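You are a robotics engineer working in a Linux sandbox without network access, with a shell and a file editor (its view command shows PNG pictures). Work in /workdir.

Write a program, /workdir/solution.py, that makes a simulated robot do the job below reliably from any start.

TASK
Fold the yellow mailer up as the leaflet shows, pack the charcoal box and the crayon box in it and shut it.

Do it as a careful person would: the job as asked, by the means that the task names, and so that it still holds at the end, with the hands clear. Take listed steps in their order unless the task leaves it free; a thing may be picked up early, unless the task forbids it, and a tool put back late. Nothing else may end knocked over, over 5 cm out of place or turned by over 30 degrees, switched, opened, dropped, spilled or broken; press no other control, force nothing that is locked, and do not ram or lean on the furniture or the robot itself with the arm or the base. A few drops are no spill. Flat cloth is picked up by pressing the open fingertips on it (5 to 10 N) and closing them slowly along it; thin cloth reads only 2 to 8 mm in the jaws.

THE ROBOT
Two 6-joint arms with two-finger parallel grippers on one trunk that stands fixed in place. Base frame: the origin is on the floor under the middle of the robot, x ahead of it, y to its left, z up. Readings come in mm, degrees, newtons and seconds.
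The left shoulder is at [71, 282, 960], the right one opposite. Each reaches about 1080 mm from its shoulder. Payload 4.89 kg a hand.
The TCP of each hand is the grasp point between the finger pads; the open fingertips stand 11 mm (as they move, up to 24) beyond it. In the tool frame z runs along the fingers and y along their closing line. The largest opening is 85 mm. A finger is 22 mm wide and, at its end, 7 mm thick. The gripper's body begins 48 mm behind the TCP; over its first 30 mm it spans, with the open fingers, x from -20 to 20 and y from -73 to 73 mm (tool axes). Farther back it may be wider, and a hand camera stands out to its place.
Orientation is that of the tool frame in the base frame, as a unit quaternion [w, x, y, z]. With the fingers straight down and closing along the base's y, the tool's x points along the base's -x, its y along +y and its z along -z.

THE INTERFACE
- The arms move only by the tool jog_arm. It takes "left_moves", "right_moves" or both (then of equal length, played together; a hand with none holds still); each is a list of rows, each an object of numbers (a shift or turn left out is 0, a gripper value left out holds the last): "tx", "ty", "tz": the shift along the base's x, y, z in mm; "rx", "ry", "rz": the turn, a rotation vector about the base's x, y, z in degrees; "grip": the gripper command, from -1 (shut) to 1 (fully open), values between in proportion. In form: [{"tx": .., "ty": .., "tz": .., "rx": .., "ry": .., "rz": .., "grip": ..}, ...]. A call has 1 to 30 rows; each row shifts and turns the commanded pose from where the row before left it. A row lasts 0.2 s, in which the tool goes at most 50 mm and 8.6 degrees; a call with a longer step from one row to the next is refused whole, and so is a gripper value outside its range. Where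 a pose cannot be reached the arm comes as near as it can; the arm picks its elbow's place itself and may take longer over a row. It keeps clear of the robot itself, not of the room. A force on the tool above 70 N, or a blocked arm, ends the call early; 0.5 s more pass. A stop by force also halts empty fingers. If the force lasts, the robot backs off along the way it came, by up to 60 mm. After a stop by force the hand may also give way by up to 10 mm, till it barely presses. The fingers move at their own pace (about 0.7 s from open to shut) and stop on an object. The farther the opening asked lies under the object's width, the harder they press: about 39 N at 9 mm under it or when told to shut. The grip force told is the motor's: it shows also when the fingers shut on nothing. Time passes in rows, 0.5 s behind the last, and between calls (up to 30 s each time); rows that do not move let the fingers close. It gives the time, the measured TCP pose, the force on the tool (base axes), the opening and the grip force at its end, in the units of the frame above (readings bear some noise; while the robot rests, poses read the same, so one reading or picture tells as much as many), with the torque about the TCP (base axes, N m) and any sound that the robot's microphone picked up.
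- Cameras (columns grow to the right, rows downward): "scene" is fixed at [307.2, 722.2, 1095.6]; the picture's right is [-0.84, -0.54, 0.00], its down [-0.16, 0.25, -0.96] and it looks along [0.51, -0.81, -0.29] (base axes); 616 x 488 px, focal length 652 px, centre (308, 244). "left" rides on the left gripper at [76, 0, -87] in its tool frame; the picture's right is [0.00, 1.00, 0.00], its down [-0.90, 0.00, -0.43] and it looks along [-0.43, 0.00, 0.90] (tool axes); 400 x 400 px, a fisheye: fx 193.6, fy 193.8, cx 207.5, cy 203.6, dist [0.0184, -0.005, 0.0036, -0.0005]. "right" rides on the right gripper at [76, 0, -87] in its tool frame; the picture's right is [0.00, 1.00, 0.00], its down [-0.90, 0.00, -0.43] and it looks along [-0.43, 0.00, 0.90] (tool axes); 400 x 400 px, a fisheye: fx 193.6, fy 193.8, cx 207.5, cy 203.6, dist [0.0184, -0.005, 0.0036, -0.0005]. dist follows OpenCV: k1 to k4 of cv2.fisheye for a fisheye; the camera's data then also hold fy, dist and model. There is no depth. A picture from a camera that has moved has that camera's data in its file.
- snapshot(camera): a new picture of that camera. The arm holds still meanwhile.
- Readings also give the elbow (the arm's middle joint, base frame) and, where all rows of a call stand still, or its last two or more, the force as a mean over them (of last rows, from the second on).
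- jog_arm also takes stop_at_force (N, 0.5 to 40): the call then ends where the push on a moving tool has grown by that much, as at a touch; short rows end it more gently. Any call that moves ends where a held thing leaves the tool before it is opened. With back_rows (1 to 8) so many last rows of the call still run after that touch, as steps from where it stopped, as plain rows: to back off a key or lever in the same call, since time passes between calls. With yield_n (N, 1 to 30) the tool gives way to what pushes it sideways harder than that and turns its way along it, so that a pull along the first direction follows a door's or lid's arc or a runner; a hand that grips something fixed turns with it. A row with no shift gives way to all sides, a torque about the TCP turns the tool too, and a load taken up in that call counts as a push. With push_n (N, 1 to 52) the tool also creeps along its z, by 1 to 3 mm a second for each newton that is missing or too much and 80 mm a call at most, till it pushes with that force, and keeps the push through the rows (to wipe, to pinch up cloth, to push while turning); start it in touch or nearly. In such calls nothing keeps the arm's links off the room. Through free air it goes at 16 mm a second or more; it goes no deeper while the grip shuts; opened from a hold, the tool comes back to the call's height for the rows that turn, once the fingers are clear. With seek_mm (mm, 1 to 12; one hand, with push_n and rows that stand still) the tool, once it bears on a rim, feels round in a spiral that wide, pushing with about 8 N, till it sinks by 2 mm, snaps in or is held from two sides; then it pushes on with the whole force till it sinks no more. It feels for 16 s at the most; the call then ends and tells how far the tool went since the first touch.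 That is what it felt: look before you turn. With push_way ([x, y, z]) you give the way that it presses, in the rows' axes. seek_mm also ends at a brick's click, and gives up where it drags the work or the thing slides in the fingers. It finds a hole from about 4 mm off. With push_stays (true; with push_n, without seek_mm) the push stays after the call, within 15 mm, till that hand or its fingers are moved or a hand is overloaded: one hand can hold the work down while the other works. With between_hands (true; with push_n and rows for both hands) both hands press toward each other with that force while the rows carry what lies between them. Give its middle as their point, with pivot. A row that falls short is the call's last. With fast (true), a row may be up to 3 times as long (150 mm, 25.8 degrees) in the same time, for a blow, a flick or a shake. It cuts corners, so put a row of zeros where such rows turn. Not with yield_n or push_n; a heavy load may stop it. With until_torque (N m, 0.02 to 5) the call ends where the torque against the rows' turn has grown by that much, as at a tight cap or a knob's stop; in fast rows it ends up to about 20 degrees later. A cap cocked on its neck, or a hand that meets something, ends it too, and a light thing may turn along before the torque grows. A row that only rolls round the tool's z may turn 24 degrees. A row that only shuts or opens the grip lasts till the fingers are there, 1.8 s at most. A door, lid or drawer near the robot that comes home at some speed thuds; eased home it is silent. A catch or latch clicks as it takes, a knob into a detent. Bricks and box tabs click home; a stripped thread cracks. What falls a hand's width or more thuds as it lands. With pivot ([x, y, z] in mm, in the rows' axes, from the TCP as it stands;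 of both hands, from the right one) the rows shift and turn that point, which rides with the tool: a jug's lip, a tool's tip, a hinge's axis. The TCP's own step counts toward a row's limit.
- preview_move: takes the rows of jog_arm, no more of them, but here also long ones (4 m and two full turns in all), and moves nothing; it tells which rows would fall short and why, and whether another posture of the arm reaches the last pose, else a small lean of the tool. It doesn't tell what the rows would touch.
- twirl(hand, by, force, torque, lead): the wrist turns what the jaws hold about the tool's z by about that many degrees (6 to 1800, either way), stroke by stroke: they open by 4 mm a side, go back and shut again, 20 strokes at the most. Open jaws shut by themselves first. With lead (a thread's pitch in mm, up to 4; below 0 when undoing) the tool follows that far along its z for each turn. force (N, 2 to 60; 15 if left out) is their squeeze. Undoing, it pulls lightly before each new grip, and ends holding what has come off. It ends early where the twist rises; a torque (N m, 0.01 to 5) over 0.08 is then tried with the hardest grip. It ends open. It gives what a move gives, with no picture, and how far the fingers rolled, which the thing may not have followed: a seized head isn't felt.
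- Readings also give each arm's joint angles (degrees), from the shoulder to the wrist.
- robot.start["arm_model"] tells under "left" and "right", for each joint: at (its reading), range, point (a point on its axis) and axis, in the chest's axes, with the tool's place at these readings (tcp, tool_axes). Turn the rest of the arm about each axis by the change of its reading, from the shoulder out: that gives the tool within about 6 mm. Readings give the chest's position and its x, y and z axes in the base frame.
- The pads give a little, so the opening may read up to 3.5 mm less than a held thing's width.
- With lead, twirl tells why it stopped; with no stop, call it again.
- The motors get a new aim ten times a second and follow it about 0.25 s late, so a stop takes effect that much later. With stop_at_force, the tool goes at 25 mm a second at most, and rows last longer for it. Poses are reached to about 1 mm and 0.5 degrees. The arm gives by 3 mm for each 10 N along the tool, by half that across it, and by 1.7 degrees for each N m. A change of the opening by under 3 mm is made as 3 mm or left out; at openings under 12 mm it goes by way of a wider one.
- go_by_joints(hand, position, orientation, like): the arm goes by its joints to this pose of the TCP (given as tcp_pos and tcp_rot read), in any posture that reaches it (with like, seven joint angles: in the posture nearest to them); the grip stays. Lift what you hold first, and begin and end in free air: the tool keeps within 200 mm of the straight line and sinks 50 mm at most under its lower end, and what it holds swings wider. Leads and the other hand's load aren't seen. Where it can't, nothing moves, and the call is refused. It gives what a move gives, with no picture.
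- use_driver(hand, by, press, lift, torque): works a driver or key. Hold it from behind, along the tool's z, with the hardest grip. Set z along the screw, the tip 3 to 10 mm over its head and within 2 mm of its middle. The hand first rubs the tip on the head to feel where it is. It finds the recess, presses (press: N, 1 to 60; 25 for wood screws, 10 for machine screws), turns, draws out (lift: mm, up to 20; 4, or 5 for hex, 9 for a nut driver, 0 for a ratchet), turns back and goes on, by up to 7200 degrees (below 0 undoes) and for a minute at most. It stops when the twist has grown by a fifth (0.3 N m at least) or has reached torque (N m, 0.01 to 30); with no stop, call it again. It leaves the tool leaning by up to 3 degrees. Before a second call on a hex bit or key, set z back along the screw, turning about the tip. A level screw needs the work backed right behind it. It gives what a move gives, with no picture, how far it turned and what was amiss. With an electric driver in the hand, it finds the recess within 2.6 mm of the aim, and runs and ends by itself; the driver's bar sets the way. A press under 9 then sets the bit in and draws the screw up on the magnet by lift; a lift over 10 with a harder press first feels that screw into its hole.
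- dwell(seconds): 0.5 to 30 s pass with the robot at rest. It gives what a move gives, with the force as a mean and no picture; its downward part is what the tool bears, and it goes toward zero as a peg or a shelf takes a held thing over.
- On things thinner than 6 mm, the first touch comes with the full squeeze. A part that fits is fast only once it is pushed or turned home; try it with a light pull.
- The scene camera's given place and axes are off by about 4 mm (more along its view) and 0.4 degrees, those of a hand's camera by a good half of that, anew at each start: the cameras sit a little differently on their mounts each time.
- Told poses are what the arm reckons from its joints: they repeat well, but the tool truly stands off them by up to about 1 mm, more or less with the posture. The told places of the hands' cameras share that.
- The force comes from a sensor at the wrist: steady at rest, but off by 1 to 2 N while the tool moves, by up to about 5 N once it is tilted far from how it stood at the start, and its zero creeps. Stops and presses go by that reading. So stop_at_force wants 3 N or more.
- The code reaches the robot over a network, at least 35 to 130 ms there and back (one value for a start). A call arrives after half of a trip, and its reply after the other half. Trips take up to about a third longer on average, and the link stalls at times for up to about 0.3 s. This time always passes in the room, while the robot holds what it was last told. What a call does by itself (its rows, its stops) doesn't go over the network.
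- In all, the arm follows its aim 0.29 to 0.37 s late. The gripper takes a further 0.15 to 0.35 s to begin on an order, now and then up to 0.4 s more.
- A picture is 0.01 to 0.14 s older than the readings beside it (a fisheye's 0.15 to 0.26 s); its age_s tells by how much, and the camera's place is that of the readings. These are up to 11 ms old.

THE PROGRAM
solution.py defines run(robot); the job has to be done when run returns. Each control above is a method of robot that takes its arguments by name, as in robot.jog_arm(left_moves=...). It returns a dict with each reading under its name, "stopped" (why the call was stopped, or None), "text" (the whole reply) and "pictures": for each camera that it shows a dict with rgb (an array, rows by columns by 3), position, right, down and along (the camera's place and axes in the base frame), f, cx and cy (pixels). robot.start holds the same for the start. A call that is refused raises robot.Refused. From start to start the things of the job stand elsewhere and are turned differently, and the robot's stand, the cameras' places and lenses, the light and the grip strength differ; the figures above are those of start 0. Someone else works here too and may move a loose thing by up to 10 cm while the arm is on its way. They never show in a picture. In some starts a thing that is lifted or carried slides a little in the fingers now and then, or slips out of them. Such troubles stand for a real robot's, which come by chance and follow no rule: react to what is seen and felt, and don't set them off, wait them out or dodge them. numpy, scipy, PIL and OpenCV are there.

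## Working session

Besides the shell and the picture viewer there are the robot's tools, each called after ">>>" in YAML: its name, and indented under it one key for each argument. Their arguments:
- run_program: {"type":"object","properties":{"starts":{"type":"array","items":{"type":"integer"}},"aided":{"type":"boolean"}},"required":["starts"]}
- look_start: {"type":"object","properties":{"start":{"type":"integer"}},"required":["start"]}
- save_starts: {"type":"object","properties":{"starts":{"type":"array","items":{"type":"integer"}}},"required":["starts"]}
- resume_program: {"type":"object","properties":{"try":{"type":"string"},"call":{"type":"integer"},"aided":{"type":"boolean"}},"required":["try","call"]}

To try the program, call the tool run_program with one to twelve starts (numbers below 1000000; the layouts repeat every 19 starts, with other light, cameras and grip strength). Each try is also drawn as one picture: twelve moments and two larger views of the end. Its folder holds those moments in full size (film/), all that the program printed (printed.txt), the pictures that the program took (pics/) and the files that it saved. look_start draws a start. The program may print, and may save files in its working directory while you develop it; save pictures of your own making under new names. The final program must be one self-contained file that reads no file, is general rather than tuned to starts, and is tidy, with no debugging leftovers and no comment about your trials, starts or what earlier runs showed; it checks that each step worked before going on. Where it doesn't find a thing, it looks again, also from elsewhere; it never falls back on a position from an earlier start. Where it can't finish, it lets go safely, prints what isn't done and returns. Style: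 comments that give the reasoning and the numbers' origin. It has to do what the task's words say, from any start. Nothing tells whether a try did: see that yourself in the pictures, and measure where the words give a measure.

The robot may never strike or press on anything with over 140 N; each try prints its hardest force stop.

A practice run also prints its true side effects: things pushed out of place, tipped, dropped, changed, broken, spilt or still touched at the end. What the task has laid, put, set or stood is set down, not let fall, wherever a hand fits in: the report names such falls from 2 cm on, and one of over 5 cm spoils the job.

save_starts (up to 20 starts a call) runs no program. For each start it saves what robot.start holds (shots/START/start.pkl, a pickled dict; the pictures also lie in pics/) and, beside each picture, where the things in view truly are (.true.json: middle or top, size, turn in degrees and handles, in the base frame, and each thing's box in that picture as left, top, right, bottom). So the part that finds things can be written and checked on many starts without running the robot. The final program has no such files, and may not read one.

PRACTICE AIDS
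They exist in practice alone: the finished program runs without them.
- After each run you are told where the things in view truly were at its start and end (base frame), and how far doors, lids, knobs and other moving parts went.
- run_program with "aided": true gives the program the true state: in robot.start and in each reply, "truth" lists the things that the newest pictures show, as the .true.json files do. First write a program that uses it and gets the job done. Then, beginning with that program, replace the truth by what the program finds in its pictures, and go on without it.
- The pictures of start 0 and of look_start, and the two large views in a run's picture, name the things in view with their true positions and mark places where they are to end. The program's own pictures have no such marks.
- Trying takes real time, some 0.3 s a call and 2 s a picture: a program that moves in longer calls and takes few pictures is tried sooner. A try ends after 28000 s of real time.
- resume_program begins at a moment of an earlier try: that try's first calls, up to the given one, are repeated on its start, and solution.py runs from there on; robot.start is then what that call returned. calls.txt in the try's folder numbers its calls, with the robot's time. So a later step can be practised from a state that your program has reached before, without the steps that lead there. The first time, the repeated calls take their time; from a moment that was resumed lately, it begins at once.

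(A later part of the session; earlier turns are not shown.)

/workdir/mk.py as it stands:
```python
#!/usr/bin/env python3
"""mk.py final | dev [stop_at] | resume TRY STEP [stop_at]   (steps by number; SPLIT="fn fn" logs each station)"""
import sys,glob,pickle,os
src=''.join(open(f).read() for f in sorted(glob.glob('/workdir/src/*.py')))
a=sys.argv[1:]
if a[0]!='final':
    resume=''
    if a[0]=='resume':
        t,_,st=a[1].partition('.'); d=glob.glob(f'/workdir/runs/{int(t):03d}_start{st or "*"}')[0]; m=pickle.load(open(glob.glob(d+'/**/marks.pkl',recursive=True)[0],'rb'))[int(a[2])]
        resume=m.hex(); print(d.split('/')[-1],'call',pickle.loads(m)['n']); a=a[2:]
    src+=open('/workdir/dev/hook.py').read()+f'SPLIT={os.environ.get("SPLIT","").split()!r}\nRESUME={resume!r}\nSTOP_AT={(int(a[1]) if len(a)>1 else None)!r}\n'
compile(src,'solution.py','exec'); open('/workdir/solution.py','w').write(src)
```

>>> resume_program:
  try: "062_start5009"
  call: 224
  aided: true

```text
start 5009: the program ran to its end; ended at 555 s after 10 calls; force stops 1, the hardest at 70 N; side effects: none; picture: runs/068_start5009/film.png
truly, at the start (base frame, mm): yellow mailer middle [634.0, 36.0, 741.0], turned -97.0 degrees; charcoal box middle [817.0, 216.0, 748.0], turned -14.0 degrees; yellow mailer inside top [638.0, 35.0, 743.0], turned -97.0 degrees; crayon box middle [790.0, -199.0, 748.0], turned 34.0 degrees; yellow mailer right inner wall middle [611.0, -152.0, 741.0], turned to 0.0 degrees (shut 90.0, open 0.0); yellow mailer right wall top middle [615.0, -119.0, 741.0], turned to 0.0 degrees (shut 90.0, open 0.0); yellow mailer right outer wall middle [619.0, -85.0, 741.0], turned to -0.0 degrees (shut 90.0, open 0.0); yellow mailer left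 inner wall middle [658.0, 223.0, 741.0], turned to 0.0 degrees (shut 90.0, open 0.0); yellow mailer right front ear middle [538.0, -64.0, 741.0], turned to -0.0 degrees (shut 90.0, open 0.0); yellow mailer right back ear middle [703.0, -85.0, 741.0], turned to 0.0 degrees (shut 90.0, open 0.0); yellow mailer left wall top middle [654.0, 190.0, 741.0], turned to 0.0 degrees (shut 90.0, open 0.0); yellow mailer right lid wing middle [788.0, -87.0, 741.0], turned to 0.0 degrees (shut 90.0, open 0.0); yellow mailer left outer wall middle [650.0, 156.0, 741.0], turned to -0.0 degrees (shut 90.0, open 0.0); yellow mailer left back ear middle [731.0, 135.0, 741.0], turned to 0.0 degrees (shut 90.0, open 0.0); yellow mailer front wall middle [551.0, 46.0, 741.0], turned to 0.0 degrees (shut 90.0, open 0.0); yellow mailer back wall middle [718.0, 25.0, 741.0], turned to -0.0 degrees (shut 90.0, open 0.0)
truly, at the end (base frame, mm): yellow mailer middle [654.0, 10.0, 741.0], turned -90.0 degrees; charcoal box middle [690.0, 380.0, 748.0], turned 0.0 degrees; yellow mailer inside top [658.0, 10.0, 743.0], turned -90.0 degrees; crayon box middle [691.0, -380.0, 748.0], turned 0.0 degrees; yellow mailer left lid wing middle [710.0, 111.0, 855.0], turned to 0.1 degrees (shut 90.0, open 0.0); yellow mailer left wall top middle [654.0, 97.0, 803.0], turned to 82.3 degrees (shut 90.0, open 0.0); yellow mailer right lid wing middle [709.0, -92.0, 855.0], turned to 3.8 degrees (shut 90.0, open 0.0); yellow mailer right wall top middle [654.0, -78.0, 803.0], turned to 80.4 degrees (shut 90.0, open 0.0); yellow mailer left outer wall middle [654.0, 101.0, 772.0], turned to 89.6 degrees (shut 90.0, open 0.0); yellow mailer left inner wall middle [654.0, 94.0, 773.0], turned to 97.0 degrees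 (shut 90.0, open 0.0); yellow mailer right outer wall middle [654.0, -81.0, 772.0], turned to 89.6 degrees (shut 90.0, open 0.0); yellow mailer tuck flap middle [712.0, 10.0, 934.0], turned to 0.1 degrees (shut 90.0, open 0.0); yellow mailer right inner wall middle [654.0, -74.0, 774.0], turned to 98.8 degrees (shut 90.0, open 0.0); yellow mailer lid middle [710.0, 10.0, 855.0], turned to -0.1 degrees (shut 90.0, open 0.0); yellow mailer front wall middle [600.0, 10.0, 772.0], turned to 89.1 degrees (shut 90.0, open 0.0); yellow mailer back wall middle [709.0, 10.0, 772.0], turned to 89.1 degrees (shut 90.0, open 0.0)
truly, parts that move: yellow mailer right inner wall turns from 90 (shut) to 0 (open) degrees: 0 at the start, 0 to 107.1 on the way, 98.8 at the end; yellow mailer right wall top turns from 90 (shut) to 0 (open) degrees: 0 at the start, 0 to 80.4 on the way, 80.4 at the end; yellow mailer right outer wall turns from 90 (shut) to 0 (open) degrees: -0 at the start, -0 to 89.9 on the way, 89.6 at the end; yellow mailer left inner wall turns from 90 (shut) to 0 (open) degrees: 0 at the start, 0 to 97 on the way, 97 at the end; yellow mailer right front ear turns from 90 (shut) to 0 (open) degrees: -0 at the start, -0 to -0 on the way, -0 at the end; yellow mailer right back ear turns from 90 (shut) to 0 (open) degrees: 0 at the start, 0 to 0 on the way, 0 at the end; yellow mailer left wall top turns from 90 (shut) to 0 (open) degrees: 0 at the start, 0 to 82.3 on the way, 82.3 at the end; yellow mailer right lid wing turns from 90 (shut) to 0 (open) degrees: 0 at the start, 0 to 3.8 on the way, 3.8 at the end
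STAGED abort
While trying to roll in the right wall: as it was
calls 221 real 22s step 11 again {}
```

```bash
cd /workdir && ./mk.py final && md5sum solution.py
```

```text
2f9e105b05883155938e24eb0b4f5af3  solution.py
```

>>> run_program:
  starts: [5012,5013,5014,5015,5016,5017,5018,6101,6202,6303,6404,6505]

```text
start 5012: the program ran to its end; ended at 840 s after 367 calls; force stops 0; side effects: none; picture: runs/069_start5012/film.png
truly, at the start (base frame, mm): yellow mailer middle [682.0, 83.0, 741.0], turned -95.0 degrees; charcoal box middle [848.0, 355.0, 748.0], turned 118.0 degrees; yellow mailer inside top [686.0, 82.0, 743.0], turned -95.0 degrees; crayon box middle [667.0, -207.0, 748.0], turned 8.0 degrees; yellow mailer left front ear middle [610.0, 201.0, 741.0], turned to -0.0 degrees (shut 90.0, open 0.0); yellow mailer left inner wall middle [700.0, 271.0, 741.0], turned to 0.0 degrees (shut 90.0, open 0.0); yellow mailer left wall top middle [697.0, 237.0, 741.0], turned to 0.0 degrees (shut 90.0, open 0.0); yellow mailer right inner wall middle [665.0, -105.0, 741.0], turned to 0.0 degrees (shut 90.0, open 0.0); yellow mailer left outer wall middle [694.0, 204.0, 741.0], turned to -0.0 degrees (shut 90.0, open 0.0); yellow mailer right wall top middle [668.0, -72.0, 741.0], turned to 0.0 degrees (shut 90.0, open 0.0); yellow mailer right outer wall middle [671.0, -38.0, 741.0], turned to -0.0 degrees (shut 90.0, open 0.0); yellow mailer right front ear middle [589.0, -20.0, 741.0], turned to -0.0 degrees (shut 90.0, open 0.0); yellow mailer front wall middle [599.0, 91.0, 741.0], turned to 0.0 degrees (shut 90.0, open 0.0); yellow mailer right back ear middle [755.0, -36.0, 741.0], turned to 0.0 degrees (shut 90.0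, open 0.0); yellow mailer left back ear middle [775.0, 186.0, 741.0], turned to 0.0 degrees (shut 90.0, open 0.0); yellow mailer right lid wing middle [840.0, -34.0, 741.0], turned to 0.0 degrees (shut 90.0, open 0.0)
truly, at the end (base frame, mm): yellow mailer right wall top middle [658.0, -88.0, 803.0], turned to 79.8 degrees (shut 90.0, open 0.0); yellow mailer left wall top middle [653.0, 87.0, 803.0], turned to 84.2 degrees (shut 90.0, open 0.0); yellow mailer right outer wall middle [658.0, -91.0, 772.0], turned to 89.6 degrees (shut 90.0, open 0.0); yellow mailer left outer wall middle [653.0, 91.0, 772.0], turned to 89.6 degrees (shut 90.0, open 0.0); yellow mailer right inner wall middle [658.0, -84.0, 774.0], turned to 99.5 degrees (shut 90.0, open 0.0); yellow mailer left inner wall middle [653.0, 84.0, 773.0], turned to 95.1 degrees (shut 90.0, open 0.0); yellow mailer lid middle [656.0, 0.0, 800.0], turned to 91.3 degrees (shut 90.0, open 0.0); yellow mailer front wall middle [601.0, -2.0, 772.0], turned to 89.2 degrees (shut 90.0, open 0.0)
truly, parts that move: yellow mailer left front ear turns from 90 (shut) to 0 (open) degrees: -0 at the start, -9.8 to 153.1 on the way, 89.5 at the end; yellow mailer left inner wall turns from 90 (shut) to 0 (open) degrees: 0 at the start, 0 to 111.1 on the way, 95.1 at the end; yellow mailer left wall top turns from 90 (shut) to 0 (open) degrees: 0 at the start, -0.5 to 85.5 on the way, 84.2 at the end; yellow mailer right inner wall turns from 90 (shut) to 0 (open) degrees: 0 at the start, 0 to 117.4 on the way, 99.5 at the end; yellow mailer left outer wall turns from 90 (shut) to 0 (open) degrees: -0 at the start, -0 to 92 on the way, 89.6 at the end; yellow mailer right wall top turns from 90 (shut) to 0 (open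) degrees: 0 at the start, -0.6 to 81 on the way, 79.8 at the end; yellow mailer right outer wall turns from 90 (shut) to 0 (open) degrees: -0 at the start, -0 to 90.4 on the way, 89.6 at the end; yellow mailer right front ear turns from 90 (shut) to 0 (open) degrees: -0 at the start, -9.8 to 149.2 on the way, 89.5 at the end
The mailer is folded, packed and shut.

start 5013: the program ran to its end; ended at 836 s after 365 calls; force stops 0; side effects: none; picture: runs/069_start5013/film.png
truly, at the start (base frame, mm): yellow mailer middle [674.0, 24.0, 741.0], turned -91.0 degrees; charcoal box middle [793.0, 271.0, 748.0], turned 59.0 degrees; yellow mailer inside top [678.0, 24.0, 743.0], turned -91.0 degrees; crayon box middle [806.0, -187.0, 748.0], turned -43.0 degrees; yellow mailer right inner wall middle [672.0, -165.0, 741.0], turned to 0.0 degrees (shut 90.0, open 0.0); yellow mailer left inner wall middle [676.0, 212.0, 741.0], turned to 0.0 degrees (shut 90.0, open 0.0); yellow mailer right wall top middle [673.0, -132.0, 741.0], turned to 0.0 degrees (shut 90.0, open 0.0); yellow mailer left wall top middle [676.0, 179.0, 741.0], turned to 0.0 degrees (shut 90.0, open 0.0); yellow mailer right outer wall middle [673.0, -98.0, 741.0], turned to -0.0 degrees (shut 90.0, open 0.0); yellow mailer left outer wall middle [676.0, 145.0, 741.0], turned to -0.0 degrees (shut 90.0, open 0.0); yellow mailer right back ear middle [756.0, -89.0, 741.0], turned to 0.0 degrees (shut 90.0, open 0.0); yellow mailer left back ear middle [759.0, 134.0, 741.0], turned to 0.0 degrees (shut 90.0, open 0.0); yellow mailer left front ear middle [592.0, 136.0, 741.0], turned to -0.0 degrees (shut 90.0, open 0.0); yellow mailer right front ear middle [590.0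, -87.0, 741.0], turned to -0.0 degrees (shut 90.0, open 0.0); yellow mailer right lid wing middle [841.0, -80.0, 741.0], turned to 0.0 degrees (shut 90.0, open 0.0); yellow mailer left lid wing middle [843.0, 124.0, 741.0], turned to 0.0 degrees (shut 90.0, open 0.0)
truly, at the end (base frame, mm): yellow mailer right wall top middle [661.0, -86.0, 803.0], turned to 79.9 degrees (shut 90.0, open 0.0); yellow mailer left wall top middle [663.0, 89.0, 803.0], turned to 80.0 degrees (shut 90.0, open 0.0); yellow mailer right outer wall middle [661.0, -90.0, 772.0], turned to 89.6 degrees (shut 90.0, open 0.0); yellow mailer left outer wall middle [663.0, 92.0, 772.0], turned to 89.6 degrees (shut 90.0, open 0.0); yellow mailer right inner wall middle [661.0, -83.0, 774.0], turned to 99.3 degrees (shut 90.0, open 0.0); yellow mailer right lid wing middle [662.0, -76.0, 778.0], turned to 96.5 degrees (shut 90.0, open 0.0); yellow mailer left inner wall middle [663.0, 85.0, 774.0], turned to 99.3 degrees (shut 90.0, open 0.0); yellow mailer lid middle [662.0, 1.0, 800.0], turned to 91.3 degrees (shut 90.0, open 0.0); yellow mailer front wall middle [608.0, 2.0, 772.0], turned to 89.2 degrees (shut 90.0, open 0.0)
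truly, parts that move: yellow mailer right inner wall turns from 90 (shut) to 0 (open) degrees: 0 at the start, 0 to 101.7 on the way, 99.3 at the end; yellow mailer left inner wall turns from 90 (shut) to 0 (open) degrees: 0 at the start, 0 to 110.7 on the way, 99.3 at the end; yellow mailer right wall top turns from 90 (shut) to 0 (open) degrees: 0 at the start, -1.1 to 99.1 on the way, 79.9 at the end; yellow mailer left wall top turns from 90 (shut) to 0 (open) degrees: 0 at the start, -0.9 to 85.1 on the way, 80 at the end; yellow mailer right outer wall turns from 90 (shut) to 0 (open) degrees: -0 at the start, -0 to 90.4 on the way, 89.6 at the end; yellow mailer left outer wall turns from 90 (shut) to 0 (open) degrees: -0 at the start, -0 to 91.9 on the way, 89.6 at the end; yellow mailer right back ear turns from 90 (shut) to 0 (open) degrees: 0 at the start, -10.2 to 152.7 on the way, 89.5 at the end; yellow mailer left back ear turns from 90 (shut) to 0 (open) degrees: 0 at the start, -0.9 to 155.1 on the way, 89.5 at the end
While trying to put the crayon box aside: stopped in row 11 (right hand): the held thing left the tool; the commanded pose is now the measured one
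The mailer is folded, packed and shut.

start 5014: the program ran to its end; ended at 998 s after 434 calls; force stops 0; side effects: none; picture: runs/069_start5014/film.png
truly, at the start (base frame, mm): yellow mailer middle [760.0, 2.0, 741.0], turned 64.0 degrees; charcoal box middle [684.0, 341.0, 748.0], turned 85.0 degrees; yellow mailer inside top [756.0, 4.0, 743.0], turned 64.0 degrees; crayon box middle [792.0, -284.0, 748.0], turned -12.0 degrees; yellow mailer right lid wing middle [655.0, 168.0, 741.0], turned to 0.0 degrees (shut 90.0, open 0.0); yellow mailer right back ear middle [735.0, 139.0, 741.0], turned to 0.0 degrees (shut 90.0, open 0.0); yellow mailer lid middle [610.0, 76.0, 741.0], turned to -0.0 degrees (shut 90.0, open 0.0); yellow mailer right wall top middle [829.0, 141.0, 741.0], turned to 0.0 degrees (shut 90.0, open 0.0); yellow mailer right inner wall middle [843.0, 171.0, 741.0], turned to 0.0 degrees (shut 90.0, open 0.0); yellow mailer right outer wall middle [814.0, 111.0, 741.0], turned to -0.0 degrees (shut 90.0, open 0.0); yellow mailer tuck flap middle [539.0, 112.0, 741.0], turned to -0.0 degrees (shut 90.0, open 0.0); yellow mailer back wall middle [684.0, 40.0, 741.0], turned to -0.0 degrees (shut 90.0, open 0.0); yellow mailer right front ear middle [884.0, 65.0, 741.0], turned to -0.0 degrees (shut 90.0, open 0.0); yellow mailer left inner wall middle [676.0, -167.0, 741.0], turned to 0.0 degrees (shut 90.0, open 0.0); yellow mailer left lid wing middle [564.0, -15.0, 741.0], turned to 0.0 degrees (shut 90.0, open 0.0); yellow mailer left back ear middle [636.0, -61.0, 741.0], turned to 0.0 degrees (shut 90.0, open 0.0)
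truly, at the end (base frame, mm): yellow mailer right wall top middle [665.0, -87.0, 803.0], turned to 78.8 degrees (shut 90.0, open 0.0); yellow mailer left wall top middle [658.0, 89.0, 803.0], turned to 83.7 degrees (shut 90.0, open 0.0); yellow mailer right outer wall middle [665.0, -90.0, 772.0], turned to 89.6 degrees (shut 90.0, open 0.0); yellow mailer left outer wall middle [658.0, 92.0, 772.0], turned to 89.6 degrees (shut 90.0, open 0.0); yellow mailer right inner wall middle [665.0, -83.0, 774.0], turned to 100.4 degrees (shut 90.0, open 0.0); yellow mailer right lid wing middle [666.0, -77.0, 778.0], turned to 94.1 degrees (shut 90.0, open 0.0); yellow mailer left inner wall middle [658.0, 85.0, 773.0], turned to 95.5 degrees (shut 90.0, open 0.0); yellow mailer lid middle [662.0, 1.0, 800.0], turned to 91.3 degrees (shut 90.0, open 0.0); yellow mailer front wall middle [607.0, -1.0, 772.0], turned to 89.2 degrees (shut 90.0, open 0.0); leaflet middle [1041.0, -71.0, 873.0], turned -106.0 degrees
truly, parts that move: yellow mailer right lid wing turns from 90 (shut) to 0 (open) degrees: 0 at the start, -19.4 to 167.9 on the way, 94.1 at the end; yellow mailer right back ear turns from 90 (shut) to 0 (open) degrees: 0 at the start, -10.9 to 151.8 on the way, 89.5 at the end; yellow mailer lid turns from 90 (shut) to 0 (open) degrees: -0 at the start, -20.9 to 91.3 on the way, 91.3 at the end; yellow mailer right wall top turns from 90 (shut) to 0 (open) degrees: 0 at the start, -0.8 to 80.1 on the way, 78.8 at the end; yellow mailer right inner wall turns from 90 (shut) to 0 (open) degrees: 0 at the start, 0 to 127.4 on the way, 100.4 at the end; yellow mailer right outer wall turns from 90 (shut) to 0 (open) degrees: -0 at the start, -0 to 90.5 on the way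, 89.6 at the end; yellow mailer tuck flap turns from 90 (shut) to 0 (open) degrees: -0 at the start, -0.2 to 113.2 on the way, 88.3 at the end; yellow mailer back wall turns from 90 (shut) to 0 (open) degrees: -0 at the start, -0 to 140.2 on the way, 91.2 at the end
While trying to put the crayon box aside: stopped in row 5 (right hand): the held thing left the tool; the commanded pose is now the measured one
While trying to pack the crayon box: stopped in row 5 (right hand): the held thing left the tool; the commanded pose is now the measured one
The mailer is folded, packed and shut.

start 5015: the program ran to its end; ended at 850 s after 363 calls; force stops 0; side effects: none; picture: runs/069_start5015/film.png
truly, at the start (base frame, mm): yellow mailer middle [684.0, -35.0, 741.0], turned -66.0 degrees; charcoal box middle [698.0, 320.0, 748.0], turned 85.0 degrees; yellow mailer inside top [687.0, -34.0, 743.0], turned -66.0 degrees; crayon box middle [868.0, -338.0, 748.0], turned -64.0 degrees; yellow mailer left inner wall middle [608.0, 137.0, 741.0], turned to 0.0 degrees (shut 90.0, open 0.0); yellow mailer left wall top middle [621.0, 107.0, 741.0], turned to 0.0 degrees (shut 90.0, open 0.0); yellow mailer left back ear middle [715.0, 100.0, 741.0], turned to 0.0 degrees (shut 90.0, open 0.0); yellow mailer right inner wall middle [760.0, -208.0, 741.0], turned to 0.0 degrees (shut 90.0, open 0.0); yellow mailer left outer wall middle [635.0, 76.0, 741.0], turned to -0.0 degrees (shut 90.0, open 0.0); yellow mailer right wall top middle [746.0, -178.0, 741.0], turned to 0.0 degrees (shut 90.0, open 0.0); yellow mailer right front ear middle [652.0, -171.0, 741.0], turned to -0.0 degrees (shut 90.0, open 0.0); yellow mailer left lid wing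 middle [796.0, 125.0, 741.0], turned to 0.0 degrees (shut 90.0, open 0.0); yellow mailer right outer wall middle [732.0, -147.0, 741.0], turned to -0.0 degrees (shut 90.0, open 0.0); yellow mailer left front ear middle [563.0, 33.0, 741.0], turned to -0.0 degrees (shut 90.0, open 0.0); yellow mailer back wall middle [761.0, -1.0, 741.0], turned to -0.0 degrees (shut 90.0, open 0.0); yellow mailer right back ear middle [804.0, -104.0, 741.0], turned to 0.0 degrees (shut 90.0, open 0.0)
truly, at the end (base frame, mm): yellow mailer right wall top middle [660.0, -92.0, 803.0], turned to 80.2 degrees (shut 90.0, open 0.0); yellow mailer left wall top middle [660.0, 83.0, 803.0], turned to 84.2 degrees (shut 90.0, open 0.0); yellow mailer right outer wall middle [660.0, -95.0, 772.0], turned to 89.6 degrees (shut 90.0, open 0.0); yellow mailer left outer wall middle [660.0, 87.0, 772.0], turned to 89.6 degrees (shut 90.0, open 0.0); yellow mailer right inner wall middle [660.0, -88.0, 774.0], turned to 99.1 degrees (shut 90.0, open 0.0); yellow mailer left inner wall middle [660.0, 79.0, 773.0], turned to 95.1 degrees (shut 90.0, open 0.0); yellow mailer lid middle [660.0, -4.0, 800.0], turned to 91.3 degrees (shut 90.0, open 0.0); yellow mailer front wall middle [606.0, -5.0, 772.0], turned to 89.2 degrees (shut 90.0, open 0.0)
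truly, parts that move: yellow mailer left inner wall turns from 90 (shut) to 0 (open) degrees: 0 at the start, 0 to 111.2 on the way, 95.1 at the end; yellow mailer left wall top turns from 90 (shut) to 0 (open) degrees: 0 at the start, 0 to 85.6 on the way, 84.2 at the end; yellow mailer left back ear turns from 90 (shut) to 0 (open) degrees: 0 at the start, -0.9 to 155.4 on the way, 89.5 at the end; yellow mailer right inner wall turns from 90 (shut) to 0 (open) degrees: 0 at the start, 0 to 107.5 on the way, 99.1 at the end; yellow mailer left outer wall turns from 90 (shut) to 0 (open) degrees: -0 at the start, -0 to 92.1 on the way, 89.6 at the end; yellow mailer right wall top turns from 90 (shut) to 0 (open) degrees: 0 at the start, -1 to 99 on the way, 80.2 at the end; yellow mailer right front ear turns from 90 (shut) to 0 (open) degrees: -0 at the start, -7.9 to 151 on the way, 89.5 at the end; yellow mailer left lid wing turns from 90 (shut) to 0 (open) degrees: 0 at the start, 0 to 168.6 on the way, 97.8 at the end
The mailer is folded, packed and shut.

start 5016: the program ran to its end; ended at 893 s after 377 calls; force stops 0; side effects: none; picture: runs/069_start5016/film.png
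truly, at the start (base frame, mm): yellow mailer middle [758.0, -20.0, 741.0], turned 27.0 degrees; charcoal box middle [812.0, 296.0, 748.0], turned -58.0 degrees; yellow mailer inside top [756.0, -17.0, 743.0], turned 27.0 degrees; crayon box middle [900.0, -337.0, 748.0], turned -11.0 degrees; watercolour board middle [250.0, 985.0, 881.0], turned -2.0 degrees
truly, at the end (base frame, mm): yellow mailer right wall top middle [660.0, -89.0, 803.0], turned to 81.2 degrees (shut 90.0, open 0.0); yellow mailer left wall top middle [653.0, 86.0, 803.0], turned to 83.8 degrees (shut 90.0, open 0.0); yellow mailer right outer wall middle [660.0, -92.0, 772.0], turned to 89.6 degrees (shut 90.0, open 0.0); yellow mailer left outer wall middle [653.0, 89.0, 772.0], turned to 89.6 degrees (shut 90.0, open 0.0); yellow mailer right inner wall middle [659.0, -85.0, 774.0], turned to 98.0 degrees (shut 90.0, open 0.0); yellow mailer left inner wall middle [653.0, 82.0, 773.0], turned to 95.5 degrees (shut 90.0, open 0.0); yellow mailer lid middle [657.0, -2.0, 800.0], turned to 91.3 degrees (shut 90.0, open 0.0); yellow mailer front wall middle [602.0, -4.0, 772.0], turned to 89.2 degrees (shut 90.0, open 0.0)
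truly, parts that move: yellow mailer tuck flap turns from 90 (shut) to 0 (open) degrees: -0 at the start, -0 to 111.8 on the way, 88.3 at the end; yellow mailer right lid wing turns from 90 (shut) to 0 (open) degrees: 0 at the start, -19.8 to 166 on the way, 96.5 at the end; yellow mailer lid turns from 90 (shut) to 0 (open) degrees: -0 at the start, -21.1 to 91.3 on the way, 91.3 at the end; yellow mailer right back ear turns from 90 (shut) to 0 (open) degrees: 0 at the start, -11 to 151.8 on the way, 89.5 at the end; yellow mailer back wall turns from 90 (shut) to 0 (open) degrees: -0 at the start, -0 to 140.4 on the way, 91.2 at the end; yellow mailer left lid wing turns from 90 (shut) to 0 (open) degrees: 0 at the start, 0 to 166.9 on the way, 96.8 at the end; yellow mailer left back ear turns from 90 (shut) to 0 (open) degrees: 0 at the start, -0.8 to 154.1 on the way, 89.5 at the end; yellow mailer right outer wall turns from 90 (shut) to 0 (open) degrees: -0 at the start, -0 to 90.4 on the way, 89.6 at the end
The mailer is folded, packed and shut.

start 5017: the program ran to its end; ended at 786 s after 352 calls; force stops 0; side effects: none; picture: runs/069_start5017/film.png
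truly, at the start (base frame, mm): yellow mailer middle [631.0, 72.0, 741.0], turned -80.0 degrees; charcoal box middle [792.0, 328.0, 748.0], turned 64.0 degrees; yellow mailer inside top [634.0, 72.0, 743.0], turned -80.0 degrees; crayon box middle [685.0, -235.0, 748.0], turned 79.0 degrees; yellow mailer left inner wall middle [599.0, 258.0, 741.0], turned to 0.0 degrees (shut 90.0, open 0.0); yellow mailer left wall top middle [604.0, 225.0, 741.0], turned to 0.0 degrees (shut 90.0, open 0.0); yellow mailer left outer wall middle [610.0, 191.0, 741.0], turned to -0.0 degrees (shut 90.0, open 0.0); yellow mailer left front ear middle [530.0, 167.0, 741.0], turned to -0.0 degrees (shut 90.0, open 0.0); yellow mailer left back ear middle [694.0, 195.0, 741.0], turned to 0.0 degrees (shut 90.0, open 0.0); yellow mailer left lid wing middle [779.0, 200.0, 741.0], turned to 0.0 degrees (shut 90.0, open 0.0); yellow mailer front wall middle [548.0, 57.0, 741.0], turned to 0.0 degrees (shut 90.0, open 0.0); yellow mailer back wall middle [714.0, 86.0, 741.0], turned to -0.0 degrees (shut 90.0, open 0.0); yellow mailer right inner wall middle [662.0, -114.0, 741.0], turned to 0.0 degrees (shut 90.0, open 0.0); yellow mailer right wall top middle [657.0, -81.0, 741.0], turned to 0.0 degrees (shut 90.0, open 0.0); yellow mailer lid middle [796.0, 100.0, 741.0], turned to -0.0 degrees (shut 90.0, open 0.0); yellow mailer right outer wall middle [651.0, -48.0, 741.0], turned to -0.0 degrees (shut 90.0, open 0.0)
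truly, at the end (base frame, mm): yellow mailer middle [655.0, 4.0, 741.0], turned -88.0 degrees; yellow mailer right wall top middle [658.0, -84.0, 803.0], turned to 80.1 degrees (shut 90.0, open 0.0); yellow mailer left wall top middle [652.0, 91.0, 803.0], turned to 80.5 degrees (shut 90.0, open 0.0); yellow mailer right outer wall middle [658.0, -87.0, 772.0], turned to 89.6 degrees (shut 90.0, open 0.0); yellow mailer left outer wall middle [652.0, 95.0, 772.0], turned to 89.6 degrees (shut 90.0, open 0.0); yellow mailer right inner wall middle [658.0, -80.0, 774.0], turned to 99.2 degrees (shut 90.0, open 0.0); yellow mailer right lid wing middle [659.0, -74.0, 778.0], turned to 94.5 degrees (shut 90.0, open 0.0); yellow mailer left inner wall middle [652.0, 88.0, 774.0], turned to 98.8 degrees (shut 90.0, open 0.0); yellow mailer lid middle [656.0, 4.0, 800.0], turned to 91.3 degrees (shut 90.0, open 0.0); yellow mailer tuck flap middle [604.0, 2.0, 771.0], turned to 88.3 degrees (shut 90.0, open 0.0); yellow mailer front wall middle [601.0, 2.0, 772.0], turned to 89.2 degrees (shut 90.0, open 0.0)
truly, parts that move: yellow mailer left inner wall turns from 90 (shut) to 0 (open) degrees: 0 at the start, 0 to 110.5 on the way, 98.8 at the end; yellow mailer left wall top turns from 90 (shut) to 0 (open) degrees: 0 at the start, -1 to 81.9 on the way, 80.5 at the end; yellow mailer left outer wall turns from 90 (shut) to 0 (open) degrees: -0 at the start, -0 to 91.9 on the way, 89.6 at the end; yellow mailer left front ear turns from 90 (shut) to 0 (open) degrees: -0 at the start, -9 to 152.2 on the way, 89.5 at the end; yellow mailer left back ear turns from 90 (shut) to 0 (open) degrees: 0 at the start, -0.8 to 157.3 on the way, 89.5 at the end; yellow mailer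 left lid wing turns from 90 (shut) to 0 (open) degrees: 0 at the start, 0 to 167.2 on the way, 94.2 at the end; yellow mailer front wall turns from 90 (shut) to 0 (open) degrees: 0 at the start, 0 to 139.2 on the way, 89.2 at the end; yellow mailer back wall turns from 90 (shut) to 0 (open) degrees: -0 at the start, -0 to 141.1 on the way, 91.2 at the end
The mailer is folded, packed and shut.

start 5018: the program ran to its end; ended at 850 s after 365 calls; force stops 0; side effects: none; picture: runs/069_start5018/film.png
truly, at the start (base frame, mm): yellow mailer middle [717.0, -40.0, 741.0], turned -128.0 degrees; charcoal box middle [861.0, 270.0, 748.0], turned -97.0 degrees; yellow mailer inside top [720.0, -42.0, 743.0], turned -128.0 degrees; crayon box middle [693.0, -296.0, 748.0], turned -172.0 degrees; yellow mailer right inner wall middle [600.0, -188.0, 741.0], turned to 0.0 degrees (shut 90.0, open 0.0); yellow mailer right wall top middle [621.0, -162.0, 741.0], turned to 0.0 degrees (shut 90.0, open 0.0); yellow mailer right outer wall middle [642.0, -136.0, 741.0], turned to -0.0 degrees (shut 90.0, open 0.0); yellow mailer right front ear middle [583.0, -76.0, 741.0], turned to -0.0 degrees (shut 90.0, open 0.0); yellow mailer right back ear middle [714.0, -179.0, 741.0], turned to 0.0 degrees (shut 90.0, open 0.0); yellow mailer left front ear middle [720.0, 99.0, 741.0], turned to -0.0 degrees (shut 90.0, open 0.0); yellow mailer left inner wall middle [834.0, 108.0, 741.0], turned to 0.0 degrees (shut 90.0, open 0.0); yellow mailer left wall top middle [813.0, 82.0, 741.0], turned to 0.0 degrees (shut 90.0, open 0.0); yellow mailer left outer wall middle [792.0, 56.0, 741.0], turned to -0.0 degrees (shut 90.0, open 0.0); yellow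 mailer front wall middle [651.0, 12.0, 741.0], turned to 0.0 degrees (shut 90.0, open 0.0); yellow mailer right lid wing middle [786.0, -224.0, 741.0], turned to 0.0 degrees (shut 90.0, open 0.0); yellow mailer back wall middle [784.0, -92.0, 741.0], turned to -0.0 degrees (shut 90.0, open 0.0)
truly, at the end (base frame, mm): yellow mailer right wall top middle [660.0, -86.0, 803.0], turned to 80.4 degrees (shut 90.0, open 0.0); yellow mailer left wall top middle [661.0, 89.0, 803.0], turned to 83.6 degrees (shut 90.0, open 0.0); yellow mailer right outer wall middle [660.0, -89.0, 772.0], turned to 89.6 degrees (shut 90.0, open 0.0); yellow mailer left outer wall middle [662.0, 93.0, 772.0], turned to 89.6 degrees (shut 90.0, open 0.0); yellow mailer right inner wall middle [660.0, -82.0, 774.0], turned to 98.8 degrees (shut 90.0, open 0.0); yellow mailer right lid wing middle [661.0, -76.0, 778.0], turned to 96.0 degrees (shut 90.0, open 0.0); yellow mailer left inner wall middle [661.0, 85.0, 773.0], turned to 95.6 degrees (shut 90.0, open 0.0); yellow mailer lid middle [661.0, 2.0, 800.0], turned to 91.4 degrees (shut 90.0, open 0.0); yellow mailer front wall middle [606.0, 2.0, 772.0], turned to 89.3 degrees (shut 90.0, open 0.0)
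truly, parts that move: yellow mailer right inner wall turns from 90 (shut) to 0 (open) degrees: 0 at the start, 0 to 107.4 on the way, 98.8 at the end; yellow mailer right wall top turns from 90 (shut) to 0 (open) degrees: 0 at the start, -1.1 to 99.3 on the way, 80.4 at the end; yellow mailer right outer wall turns from 90 (shut) to 0 (open) degrees: -0 at the start, -0 to 90.4 on the way, 89.6 at the end; yellow mailer right front ear turns from 90 (shut) to 0 (open) degrees: -0 at the start, -10.9 to 150.3 on the way, 89.5 at the end; yellow mailer right back ear turns from 90 (shut) to 0 (open) degrees: 0 at the start, -10.9 to 154.8 on the way, 89.5 at the end; yellow mailer left front ear turns from 90 (shut) to 0 (open) degrees: -0 at the start, -10.9 to 152.7 on the way, 89.5 at the end; yellow mailer left inner wall turns from 90 (shut) to 0 (open) degrees: 0 at the start, 0 to 109.8 on the way, 95.6 at the end; yellow mailer left wall top turns from 90 (shut) to 0 (open) degrees: 0 at the start, -1 to 85.7 on the way, 83.6 at the end
The mailer is folded, packed and shut.

start 6101: the program ran to its end; ended at 843 s after 363 calls; force stops 0; side effects: none; picture: runs/069_start6101/film.png
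truly, at the start (base frame, mm): yellow mailer middle [717.0, -40.0, 741.0], turned -128.0 degrees; charcoal box middle [861.0, 270.0, 748.0], turned -97.0 degrees; yellow mailer inside top [720.0, -42.0, 743.0], turned -128.0 degrees; crayon box middle [693.0, -296.0, 748.0], turned -172.0 degrees; yellow mailer right inner wall middle [600.0, -188.0, 741.0], turned to 0.0 degrees (shut 90.0, open 0.0); yellow mailer right wall top middle [621.0, -162.0, 741.0], turned to 0.0 degrees (shut 90.0, open 0.0); yellow mailer right back ear middle [714.0, -179.0, 741.0], turned to 0.0 degrees (shut 90.0, open 0.0); yellow mailer right outer wall middle [642.0, -136.0, 741.0], turned to -0.0 degrees (shut 90.0, open 0.0); yellow mailer left front ear middle [720.0, 99.0, 741.0], turned to -0.0 degrees (shut 90.0, open 0.0); yellow mailer right lid wing middle [786.0, -224.0, 741.0], turned to 0.0 degrees (shut 90.0, open 0.0); yellow mailer front wall middle [651.0, 12.0, 741.0], turned to 0.0 degrees (shut 90.0, open 0.0); yellow mailer right front ear middle [583.0, -76.0, 741.0], turned to -0.0 degrees (shut 90.0, open 0.0); yellow mailer left outer wall middle [792.0, 56.0, 741.0], turned to -0.0 degrees (shut 90.0, open 0.0); yellow mailer left wall top middle [813.0, 82.0, 741.0], turned to 0.0 degrees (shut 90.0, open 0.0); yellow mailer left inner wall middle [834.0, 108.0, 741.0], turned to 0.0 degrees (shut 90.0, open 0.0); yellow mailer back wall middle [784.0, -92.0, 741.0], turned to -0.0 degrees (shut 90.0, open 0.0)
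truly, at the end (base frame, mm): yellow mailer right wall top middle [661.0, -86.0, 803.0], turned to 81.0 degrees (shut 90.0, open 0.0); yellow mailer left wall top middle [665.0, 89.0, 803.0], turned to 81.6 degrees (shut 90.0, open 0.0); yellow mailer right outer wall middle [661.0, -90.0, 772.0], turned to 89.6 degrees (shut 90.0, open 0.0); yellow mailer left outer wall middle [665.0, 92.0, 772.0], turned to 89.6 degrees (shut 90.0, open 0.0); yellow mailer right inner wall middle [662.0, -82.0, 774.0], turned to 98.2 degrees (shut 90.0, open 0.0); yellow mailer right lid wing middle [663.0, -75.0, 778.0], turned to 96.8 degrees (shut 90.0, open 0.0); yellow mailer left inner wall middle [665.0, 85.0, 774.0], turned to 97.6 degrees (shut 90.0, open 0.0); yellow mailer lid middle [663.0, 1.0, 800.0], turned to 91.4 degrees (shut 90.0, open 0.0); yellow mailer front wall middle [609.0, 2.0, 772.0], turned to 89.3 degrees (shut 90.0, open 0.0)
truly, parts that move: yellow mailer right inner wall turns from 90 (shut) to 0 (open) degrees: 0 at the start, 0 to 99.5 on the way, 98.2 at the end; yellow mailer right wall top turns from 90 (shut) to 0 (open) degrees: 0 at the start, -1 to 99 on the way, 81 at the end; yellow mailer right back ear turns from 90 (shut) to 0 (open) degrees: 0 at the start, -10.9 to 149.4 on the way, 89.5 at the end; yellow mailer right outer wall turns from 90 (shut) to 0 (open) degrees: -0 at the start, -0 to 90.4 on the way, 89.6 at the end; yellow mailer left front ear turns from 90 (shut) to 0 (open) degrees: -0 at the start, -8.4 to 150.3 on the way, 89.5 at the end; yellow mailer right lid wing turns from 90 (shut) to 0 (open) degrees: 0 at the start, -19.2 to 166.9 on the way, 96.8 at the end; yellow mailer front wall turns from 90 (shut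) to 0 (open) degrees: 0 at the start, 0 to 138.9 on the way, 89.3 at the end; yellow mailer right front ear turns from 90 (shut) to 0 (open) degrees: -0 at the start, -8.4 to 150.9 on the way, 89.5 at the end
The mailer is folded, packed and shut.

start 6202: the program ran to its end; ended at 891 s after 385 calls; force stops 0; side effects: none; picture: runs/069_start6202/film.png
truly, at the start (base frame, mm): yellow mailer middle [677.0, 42.0, 741.0], turned -151.0 degrees; charcoal box middle [763.0, 326.0, 748.0], turned 3.0 degrees; yellow mailer inside top [679.0, 38.0, 743.0], turned -151.0 degrees; crayon box middle [736.0, -369.0, 748.0], turned -155.0 degrees; yellow mailer right lid wing middle [668.0, -154.0, 741.0], turned to 0.0 degrees (shut 90.0, open 0.0); yellow mailer tuck flap middle [795.0, -175.0, 741.0], turned to -0.0 degrees (shut 90.0, open 0.0); yellow mailer lid middle [757.0, -106.0, 741.0], turned to -0.0 degrees (shut 90.0, open 0.0); yellow mailer right back ear middle [619.0, -85.0, 741.0], turned to 0.0 degrees (shut 90.0, open 0.0); yellow mailer left front ear middle [735.0, 168.0, 741.0], turned to -0.0 degrees (shut 90.0, open 0.0); yellow mailer back wall middle [717.0, -33.0, 741.0], turned to -0.0 degrees (shut 90.0, open 0.0); yellow mailer front wall middle [637.0, 116.0, 741.0], turned to 0.0 degrees (shut 90.0, open 0.0); yellow mailer left lid wing middle [847.0, -57.0, 741.0], turned to 0.0 degrees (shut 90.0, open 0.0); yellow mailer right outer wall middle [570.0, -16.0, 741.0], turned to -0.0 degrees (shut 90.0, open 0.0); yellow mailer right wall top middle [541.0, -33.0, 741.0], turned to -0.0 degrees (shut 90.0, open 0.0); yellow mailer left wall top middle [814.0, 116.0, 741.0], turned to 0.0 degrees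 (shut 90.0, open 0.0); yellow mailer left outer wall middle [784.0, 100.0, 741.0], turned to -0.0 degrees (shut 90.0, open 0.0)
truly, at the end (base frame, mm): yellow mailer right wall top middle [662.0, -84.0, 803.0], turned to 80.0 degrees (shut 90.0, open 0.0); yellow mailer left wall top middle [660.0, 91.0, 803.0], turned to 85.1 degrees (shut 90.0, open 0.0); yellow mailer right outer wall middle [662.0, -88.0, 772.0], turned to 89.6 degrees (shut 90.0, open 0.0); yellow mailer left outer wall middle [660.0, 94.0, 772.0], turned to 89.6 degrees (shut 90.0, open 0.0); yellow mailer right inner wall middle [662.0, -81.0, 774.0], turned to 99.2 degrees (shut 90.0, open 0.0); yellow mailer right lid wing middle [663.0, -74.0, 778.0], turned to 96.4 degrees (shut 90.0, open 0.0); yellow mailer left inner wall middle [660.0, 87.0, 773.0], turned to 94.2 degrees (shut 90.0, open 0.0); yellow mailer lid middle [662.0, 3.0, 800.0], turned to 91.3 degrees (shut 90.0, open 0.0); yellow mailer front wall middle [607.0, 3.0, 772.0], turned to 89.2 degrees (shut 90.0, open 0.0); leaflet middle [1044.0, 136.0, 873.0], turned -93.0 degrees
truly, parts that move: yellow mailer right lid wing turns from 90 (shut) to 0 (open) degrees: 0 at the start, -19.6 to 166.9 on the way, 96.4 at the end; yellow mailer tuck flap turns from 90 (shut) to 0 (open) degrees: -0 at the start, -0 to 113.9 on the way, 88.2 at the end; yellow mailer lid turns from 90 (shut) to 0 (open) degrees: -0 at the start, -21.1 to 91.3 on the way, 91.3 at the end; yellow mailer right back ear turns from 90 (shut) to 0 (open) degrees: 0 at the start, -10.5 to 150.9 on the way, 89.5 at the end; yellow mailer left front ear turns from 90 (shut) to 0 (open) degrees: -0 at the start, -12.1 to 155.3 on the way, 89.5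 at the end; yellow mailer back wall turns from 90 (shut) to 0 (open) degrees: -0 at the start, -0 to 140.2 on the way, 91.2 at the end; yellow mailer front wall turns from 90 (shut) to 0 (open) degrees: 0 at the start, 0 to 140.7 on the way, 89.2 at the end; yellow mailer left lid wing turns from 90 (shut) to 0 (open) degrees: 0 at the start, 0 to 167.7 on the way, 96.5 at the end
The mailer is folded, packed and shut.

start 6303: the program ran to its end; ended at 839 s after 363 calls; force stops 0; side effects: none; picture: runs/069_start6303/film.png
truly, at the start (base frame, mm): yellow mailer middle [696.0, 173.0, 741.0], turned -81.0 degrees; charcoal box middle [873.0, 408.0, 748.0], turned 21.0 degrees; yellow mailer inside top [700.0, 174.0, 743.0], turned -81.0 degrees; crayon box middle [829.0, -46.0, 748.0], turned 84.0 degrees; yellow mailer left front ear middle [597.0, 270.0, 741.0], turned to -0.0 degrees (shut 90.0, open 0.0); yellow mailer right front ear middle [632.0, 50.0, 741.0], turned to -0.0 degrees (shut 90.0, open 0.0); yellow mailer left inner wall middle [667.0, 359.0, 741.0], turned to 0.0 degrees (shut 90.0, open 0.0); yellow mailer left wall top middle [672.0, 326.0, 741.0], turned to 0.0 degrees (shut 90.0, open 0.0); yellow mailer right inner wall middle [726.0, -13.0, 741.0], turned to 0.0 degrees (shut 90.0, open 0.0); yellow mailer left outer wall middle [677.0, 293.0, 741.0], turned to -0.0 degrees (shut 90.0, open 0.0); yellow mailer right wall top middle [720.0, 20.0, 741.0], turned to 0.0 degrees (shut 90.0, open 0.0); yellow mailer right outer wall middle [715.0, 53.0, 741.0], turned to -0.0 degrees (shut 90.0, open 0.0); yellow mailer front wall middle [613.0, 160.0, 741.0], turned to 0.0 degrees (shut 90.0, open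 0.0); yellow mailer left back ear middle [761.0, 296.0, 741.0], turned to 0.0 degrees (shut 90.0, open 0.0); yellow mailer right back ear middle [796.0, 76.0, 741.0], turned to 0.0 degrees (shut 90.0, open 0.0); yellow mailer back wall middle [780.0, 186.0, 741.0], turned to -0.0 degrees (shut 90.0, open 0.0)
truly, at the end (base frame, mm): yellow mailer right wall top middle [662.0, -85.0, 803.0], turned to 79.7 degrees (shut 90.0, open 0.0); yellow mailer left wall top middle [655.0, 90.0, 803.0], turned to 81.6 degrees (shut 90.0, open 0.0); yellow mailer right outer wall middle [662.0, -88.0, 772.0], turned to 89.6 degrees (shut 90.0, open 0.0); yellow mailer left outer wall middle [655.0, 94.0, 772.0], turned to 89.6 degrees (shut 90.0, open 0.0); yellow mailer right inner wall middle [662.0, -81.0, 774.0], turned to 99.5 degrees (shut 90.0, open 0.0); yellow mailer left inner wall middle [655.0, 87.0, 774.0], turned to 97.7 degrees (shut 90.0, open 0.0); yellow mailer lid middle [659.0, 3.0, 800.0], turned to 91.3 degrees (shut 90.0, open 0.0); yellow mailer front wall middle [604.0, 0.0, 772.0], turned to 89.2 degrees (shut 90.0, open 0.0); leaflet middle [1060.0, 12.0, 873.0], turned -94.0 degrees
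truly, parts that move: yellow mailer left front ear turns from 90 (shut) to 0 (open) degrees: -0 at the start, -7.3 to 152.8 on the way, 89.5 at the end; yellow mailer right front ear turns from 90 (shut) to 0 (open) degrees: -0 at the start, -7.3 to 150 on the way, 89.5 at the end; yellow mailer left inner wall turns from 90 (shut) to 0 (open) degrees: 0 at the start, 0 to 111.2 on the way, 97.7 at the end; yellow mailer left wall top turns from 90 (shut) to 0 (open) degrees: 0 at the start, -0.6 to 82.9 on the way, 81.6 at the end; yellow mailer right inner wall turns from 90 (shut) to 0 (open) degrees: 0 at the start, 0 to 109.4 on the way, 99.5 at the end; yellow mailer left outer wall turns from 90 (shut) to 0 (open) degrees: -0 at the start, -0 to 91.7 on the way, 89.6 at the end; yellow mailer right wall top turns from 90 (shut) to 0 (open) degrees: 0 at the start, -0.6 to 99.3 on the way, 79.7 at the end; yellow mailer right outer wall turns from 90 (shut) to 0 (open) degrees: -0 at the start, -0 to 90.4 on the way, 89.6 at the end
The mailer is folded, packed and shut.

start 6404: the program ran to its end; ended at 816 s after 354 calls; force stops 0; side effects: none; picture: runs/069_start6404/film.png
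truly, at the start (base frame, mm): yellow mailer middle [631.0, 72.0, 741.0], turned -80.0 degrees; charcoal box middle [792.0, 328.0, 748.0], turned 64.0 degrees; yellow mailer inside top [634.0, 72.0, 743.0], turned -80.0 degrees; crayon box middle [685.0, -235.0, 748.0], turned 79.0 degrees; yellow mailer right inner wall middle [662.0, -114.0, 741.0], turned to 0.0 degrees (shut 90.0, open 0.0); yellow mailer left inner wall middle [599.0, 258.0, 741.0], turned to 0.0 degrees (shut 90.0, open 0.0); yellow mailer left wall top middle [604.0, 225.0, 741.0], turned to 0.0 degrees (shut 90.0, open 0.0); yellow mailer left outer wall middle [610.0, 191.0, 741.0], turned to -0.0 degrees (shut 90.0, open 0.0); yellow mailer left front ear middle [530.0, 167.0, 741.0], turned to -0.0 degrees (shut 90.0, open 0.0); yellow mailer right wall top middle [657.0, -81.0, 741.0], turned to 0.0 degrees (shut 90.0, open 0.0); yellow mailer right outer wall middle [651.0, -48.0, 741.0], turned to -0.0 degrees (shut 90.0, open 0.0); yellow mailer left back ear middle [694.0, 195.0, 741.0], turned to 0.0 degrees (shut 90.0, open 0.0); yellow mailer right front ear middle [567.0, -52.0, 741.0], turned to -0.0 degrees (shut 90.0, open 0.0); yellow mailer right back ear middle [731.0, -24.0, 741.0], turned to 0.0 degrees (shut 90.0, open 0.0); yellow mailer front wall middle [548.0, 57.0, 741.0], turned to 0.0 degrees (shut 90.0, open 0.0); yellow mailer back wall middle [714.0, 86.0, 741.0], turned to -0.0 degrees (shut 90.0, open 0.0)
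truly, at the end (base frame, mm): yellow mailer right wall top middle [657.0, -77.0, 803.0], turned to 81.2 degrees (shut 90.0, open 0.0); yellow mailer left wall top middle [657.0, 98.0, 803.0], turned to 81.6 degrees (shut 90.0, open 0.0); yellow mailer right outer wall middle [657.0, -80.0, 772.0], turned to 89.6 degrees (shut 90.0, open 0.0); yellow mailer left outer wall middle [657.0, 102.0, 772.0], turned to 89.6 degrees (shut 90.0, open 0.0); yellow mailer right inner wall middle [657.0, -73.0, 774.0], turned to 98.1 degrees (shut 90.0, open 0.0); yellow mailer left inner wall middle [657.0, 95.0, 774.0], turned to 97.6 degrees (shut 90.0, open 0.0); yellow mailer lid middle [657.0, 11.0, 800.0], turned to 91.3 degrees (shut 90.0, open 0.0); yellow mailer front wall middle [603.0, 11.0, 772.0], turned to 89.2 degrees (shut 90.0, open 0.0)
truly, parts that move: yellow mailer right inner wall turns from 90 (shut) to 0 (open) degrees: 0 at the start, 0 to 107.4 on the way, 98.1 at the end; yellow mailer left inner wall turns from 90 (shut) to 0 (open) degrees: 0 at the start, 0 to 108.5 on the way, 97.6 at the end; yellow mailer left wall top turns from 90 (shut) to 0 (open) degrees: 0 at the start, -1.1 to 86.2 on the way, 81.6 at the end; yellow mailer left outer wall turns from 90 (shut) to 0 (open) degrees: -0 at the start, -0 to 92.3 on the way, 89.6 at the end; yellow mailer left front ear turns from 90 (shut) to 0 (open) degrees: -0 at the start, -10.3 to 153 on the way, 89.5 at the end; yellow mailer right wall top turns from 90 (shut) to 0 (open) degrees: 0 at the start, -0.7 to 99 on the way, 81.2 at the end; yellow mailer right outer wall turns from 90 (shut) to 0 (open) degrees: -0 at the start, -0 to 90.4 on the way, 89.6 at the end; yellow mailer left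 back ear turns from 90 (shut) to 0 (open) degrees: 0 at the start, -0.8 to 155.9 on the way, 89.5 at the end
The mailer is folded, packed and shut.

start 6505: the program ran to its end; ended at 851 s after 364 calls; force stops 0; side effects: none; picture: runs/069_start6505/film.png
truly, at the start (base frame, mm): yellow mailer middle [631.0, 43.0, 741.0], turned -92.0 degrees; charcoal box middle [793.0, 324.0, 748.0], turned -100.0 degrees; yellow mailer inside top [635.0, 43.0, 743.0], turned -92.0 degrees; crayon box middle [793.0, -208.0, 748.0], turned 114.0 degrees; yellow mailer right inner wall middle [626.0, -146.0, 741.0], turned to 0.0 degrees (shut 90.0, open 0.0); yellow mailer left inner wall middle [636.0, 231.0, 741.0], turned to 0.0 degrees (shut 90.0, open 0.0); yellow mailer left wall top middle [635.0, 198.0, 741.0], turned to 0.0 degrees (shut 90.0, open 0.0); yellow mailer right wall top middle [627.0, -113.0, 741.0], turned to 0.0 degrees (shut 90.0, open 0.0); yellow mailer left outer wall middle [634.0, 164.0, 741.0], turned to -0.0 degrees (shut 90.0, open 0.0); yellow mailer right outer wall middle [628.0, -79.0, 741.0], turned to -0.0 degrees (shut 90.0, open 0.0); yellow mailer left front ear middle [551.0, 156.0, 741.0], turned to -0.0 degrees (shut 90.0, open 0.0); yellow mailer right front ear middle [545.0, -66.0, 741.0], turned to -0.0 degrees (shut 90.0, open 0.0); yellow mailer left back ear middle [717.0, 152.0, 741.0], turned to 0.0 degrees (shut 90.0, open 0.0); yellow mailer right back ear middle [711.0, -71.0, 741.0], turned to 0.0 degrees (shut 90.0, open 0.0); yellow mailer left lid wing middle [801.0, 140.0, 741.0], turned to 0.0 degrees (shut 90.0, open 0.0); yellow mailer right lid wing middle [796.0, -63.0,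 741.0], turned to 0.0 degrees (shut 90.0, open 0.0)
truly, at the end (base frame, mm): yellow mailer left wall top middle [659.0, 93.0, 803.0], turned to 83.9 degrees (shut 90.0, open 0.0); yellow mailer right wall top middle [659.0, -83.0, 803.0], turned to 80.9 degrees (shut 90.0, open 0.0); yellow mailer left outer wall middle [659.0, 96.0, 772.0], turned to 89.6 degrees (shut 90.0, open 0.0); yellow mailer right outer wall middle [659.0, -86.0, 772.0], turned to 89.6 degrees (shut 90.0, open 0.0); yellow mailer left inner wall middle [659.0, 89.0, 773.0], turned to 95.4 degrees (shut 90.0, open 0.0); yellow mailer right inner wall middle [659.0, -79.0, 774.0], turned to 98.4 degrees (shut 90.0, open 0.0); yellow mailer right lid wing middle [660.0, -72.0, 778.0], turned to 97.0 degrees (shut 90.0, open 0.0); yellow mailer lid middle [659.0, 5.0, 800.0], turned to 91.3 degrees (shut 90.0, open 0.0); yellow mailer front wall middle [604.0, 5.0, 772.0], turned to 89.2 degrees (shut 90.0, open 0.0); leaflet middle [1064.0, 66.0, 873.0], turned -89.0 degrees
truly, parts that move: yellow mailer right inner wall turns from 90 (shut) to 0 (open) degrees: 0 at the start, 0 to 109 on the way, 98.4 at the end; yellow mailer left inner wall turns from 90 (shut) to 0 (open) degrees: 0 at the start, 0 to 110.7 on the way, 95.4 at the end; yellow mailer left wall top turns from 90 (shut) to 0 (open) degrees: 0 at the start, 0 to 85.3 on the way, 83.9 at the end; yellow mailer right wall top turns from 90 (shut) to 0 (open) degrees: 0 at the start, -0.6 to 99.1 on the way, 80.9 at the end; yellow mailer left outer wall turns from 90 (shut) to 0 (open) degrees: -0 at the start, -0 to 92 on the way, 89.6 at the end; yellow mailer right outer wall turns from 90 (shut) to 0 (open) degrees: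 -0 at the start, -0 to 90.4 on the way, 89.6 at the end; yellow mailer left front ear turns from 90 (shut) to 0 (open) degrees: -0 at the start, -13 to 153.4 on the way, 89.5 at the end; yellow mailer right front ear turns from 90 (shut) to 0 (open) degrees: -0 at the start, -13 to 151 on the way, 89.5 at the end
While trying to put the charcoal box aside: stopped in row 13 (left hand): the held thing left the tool; the commanded pose is now the measured one
The mailer is folded, packed and shut.
```

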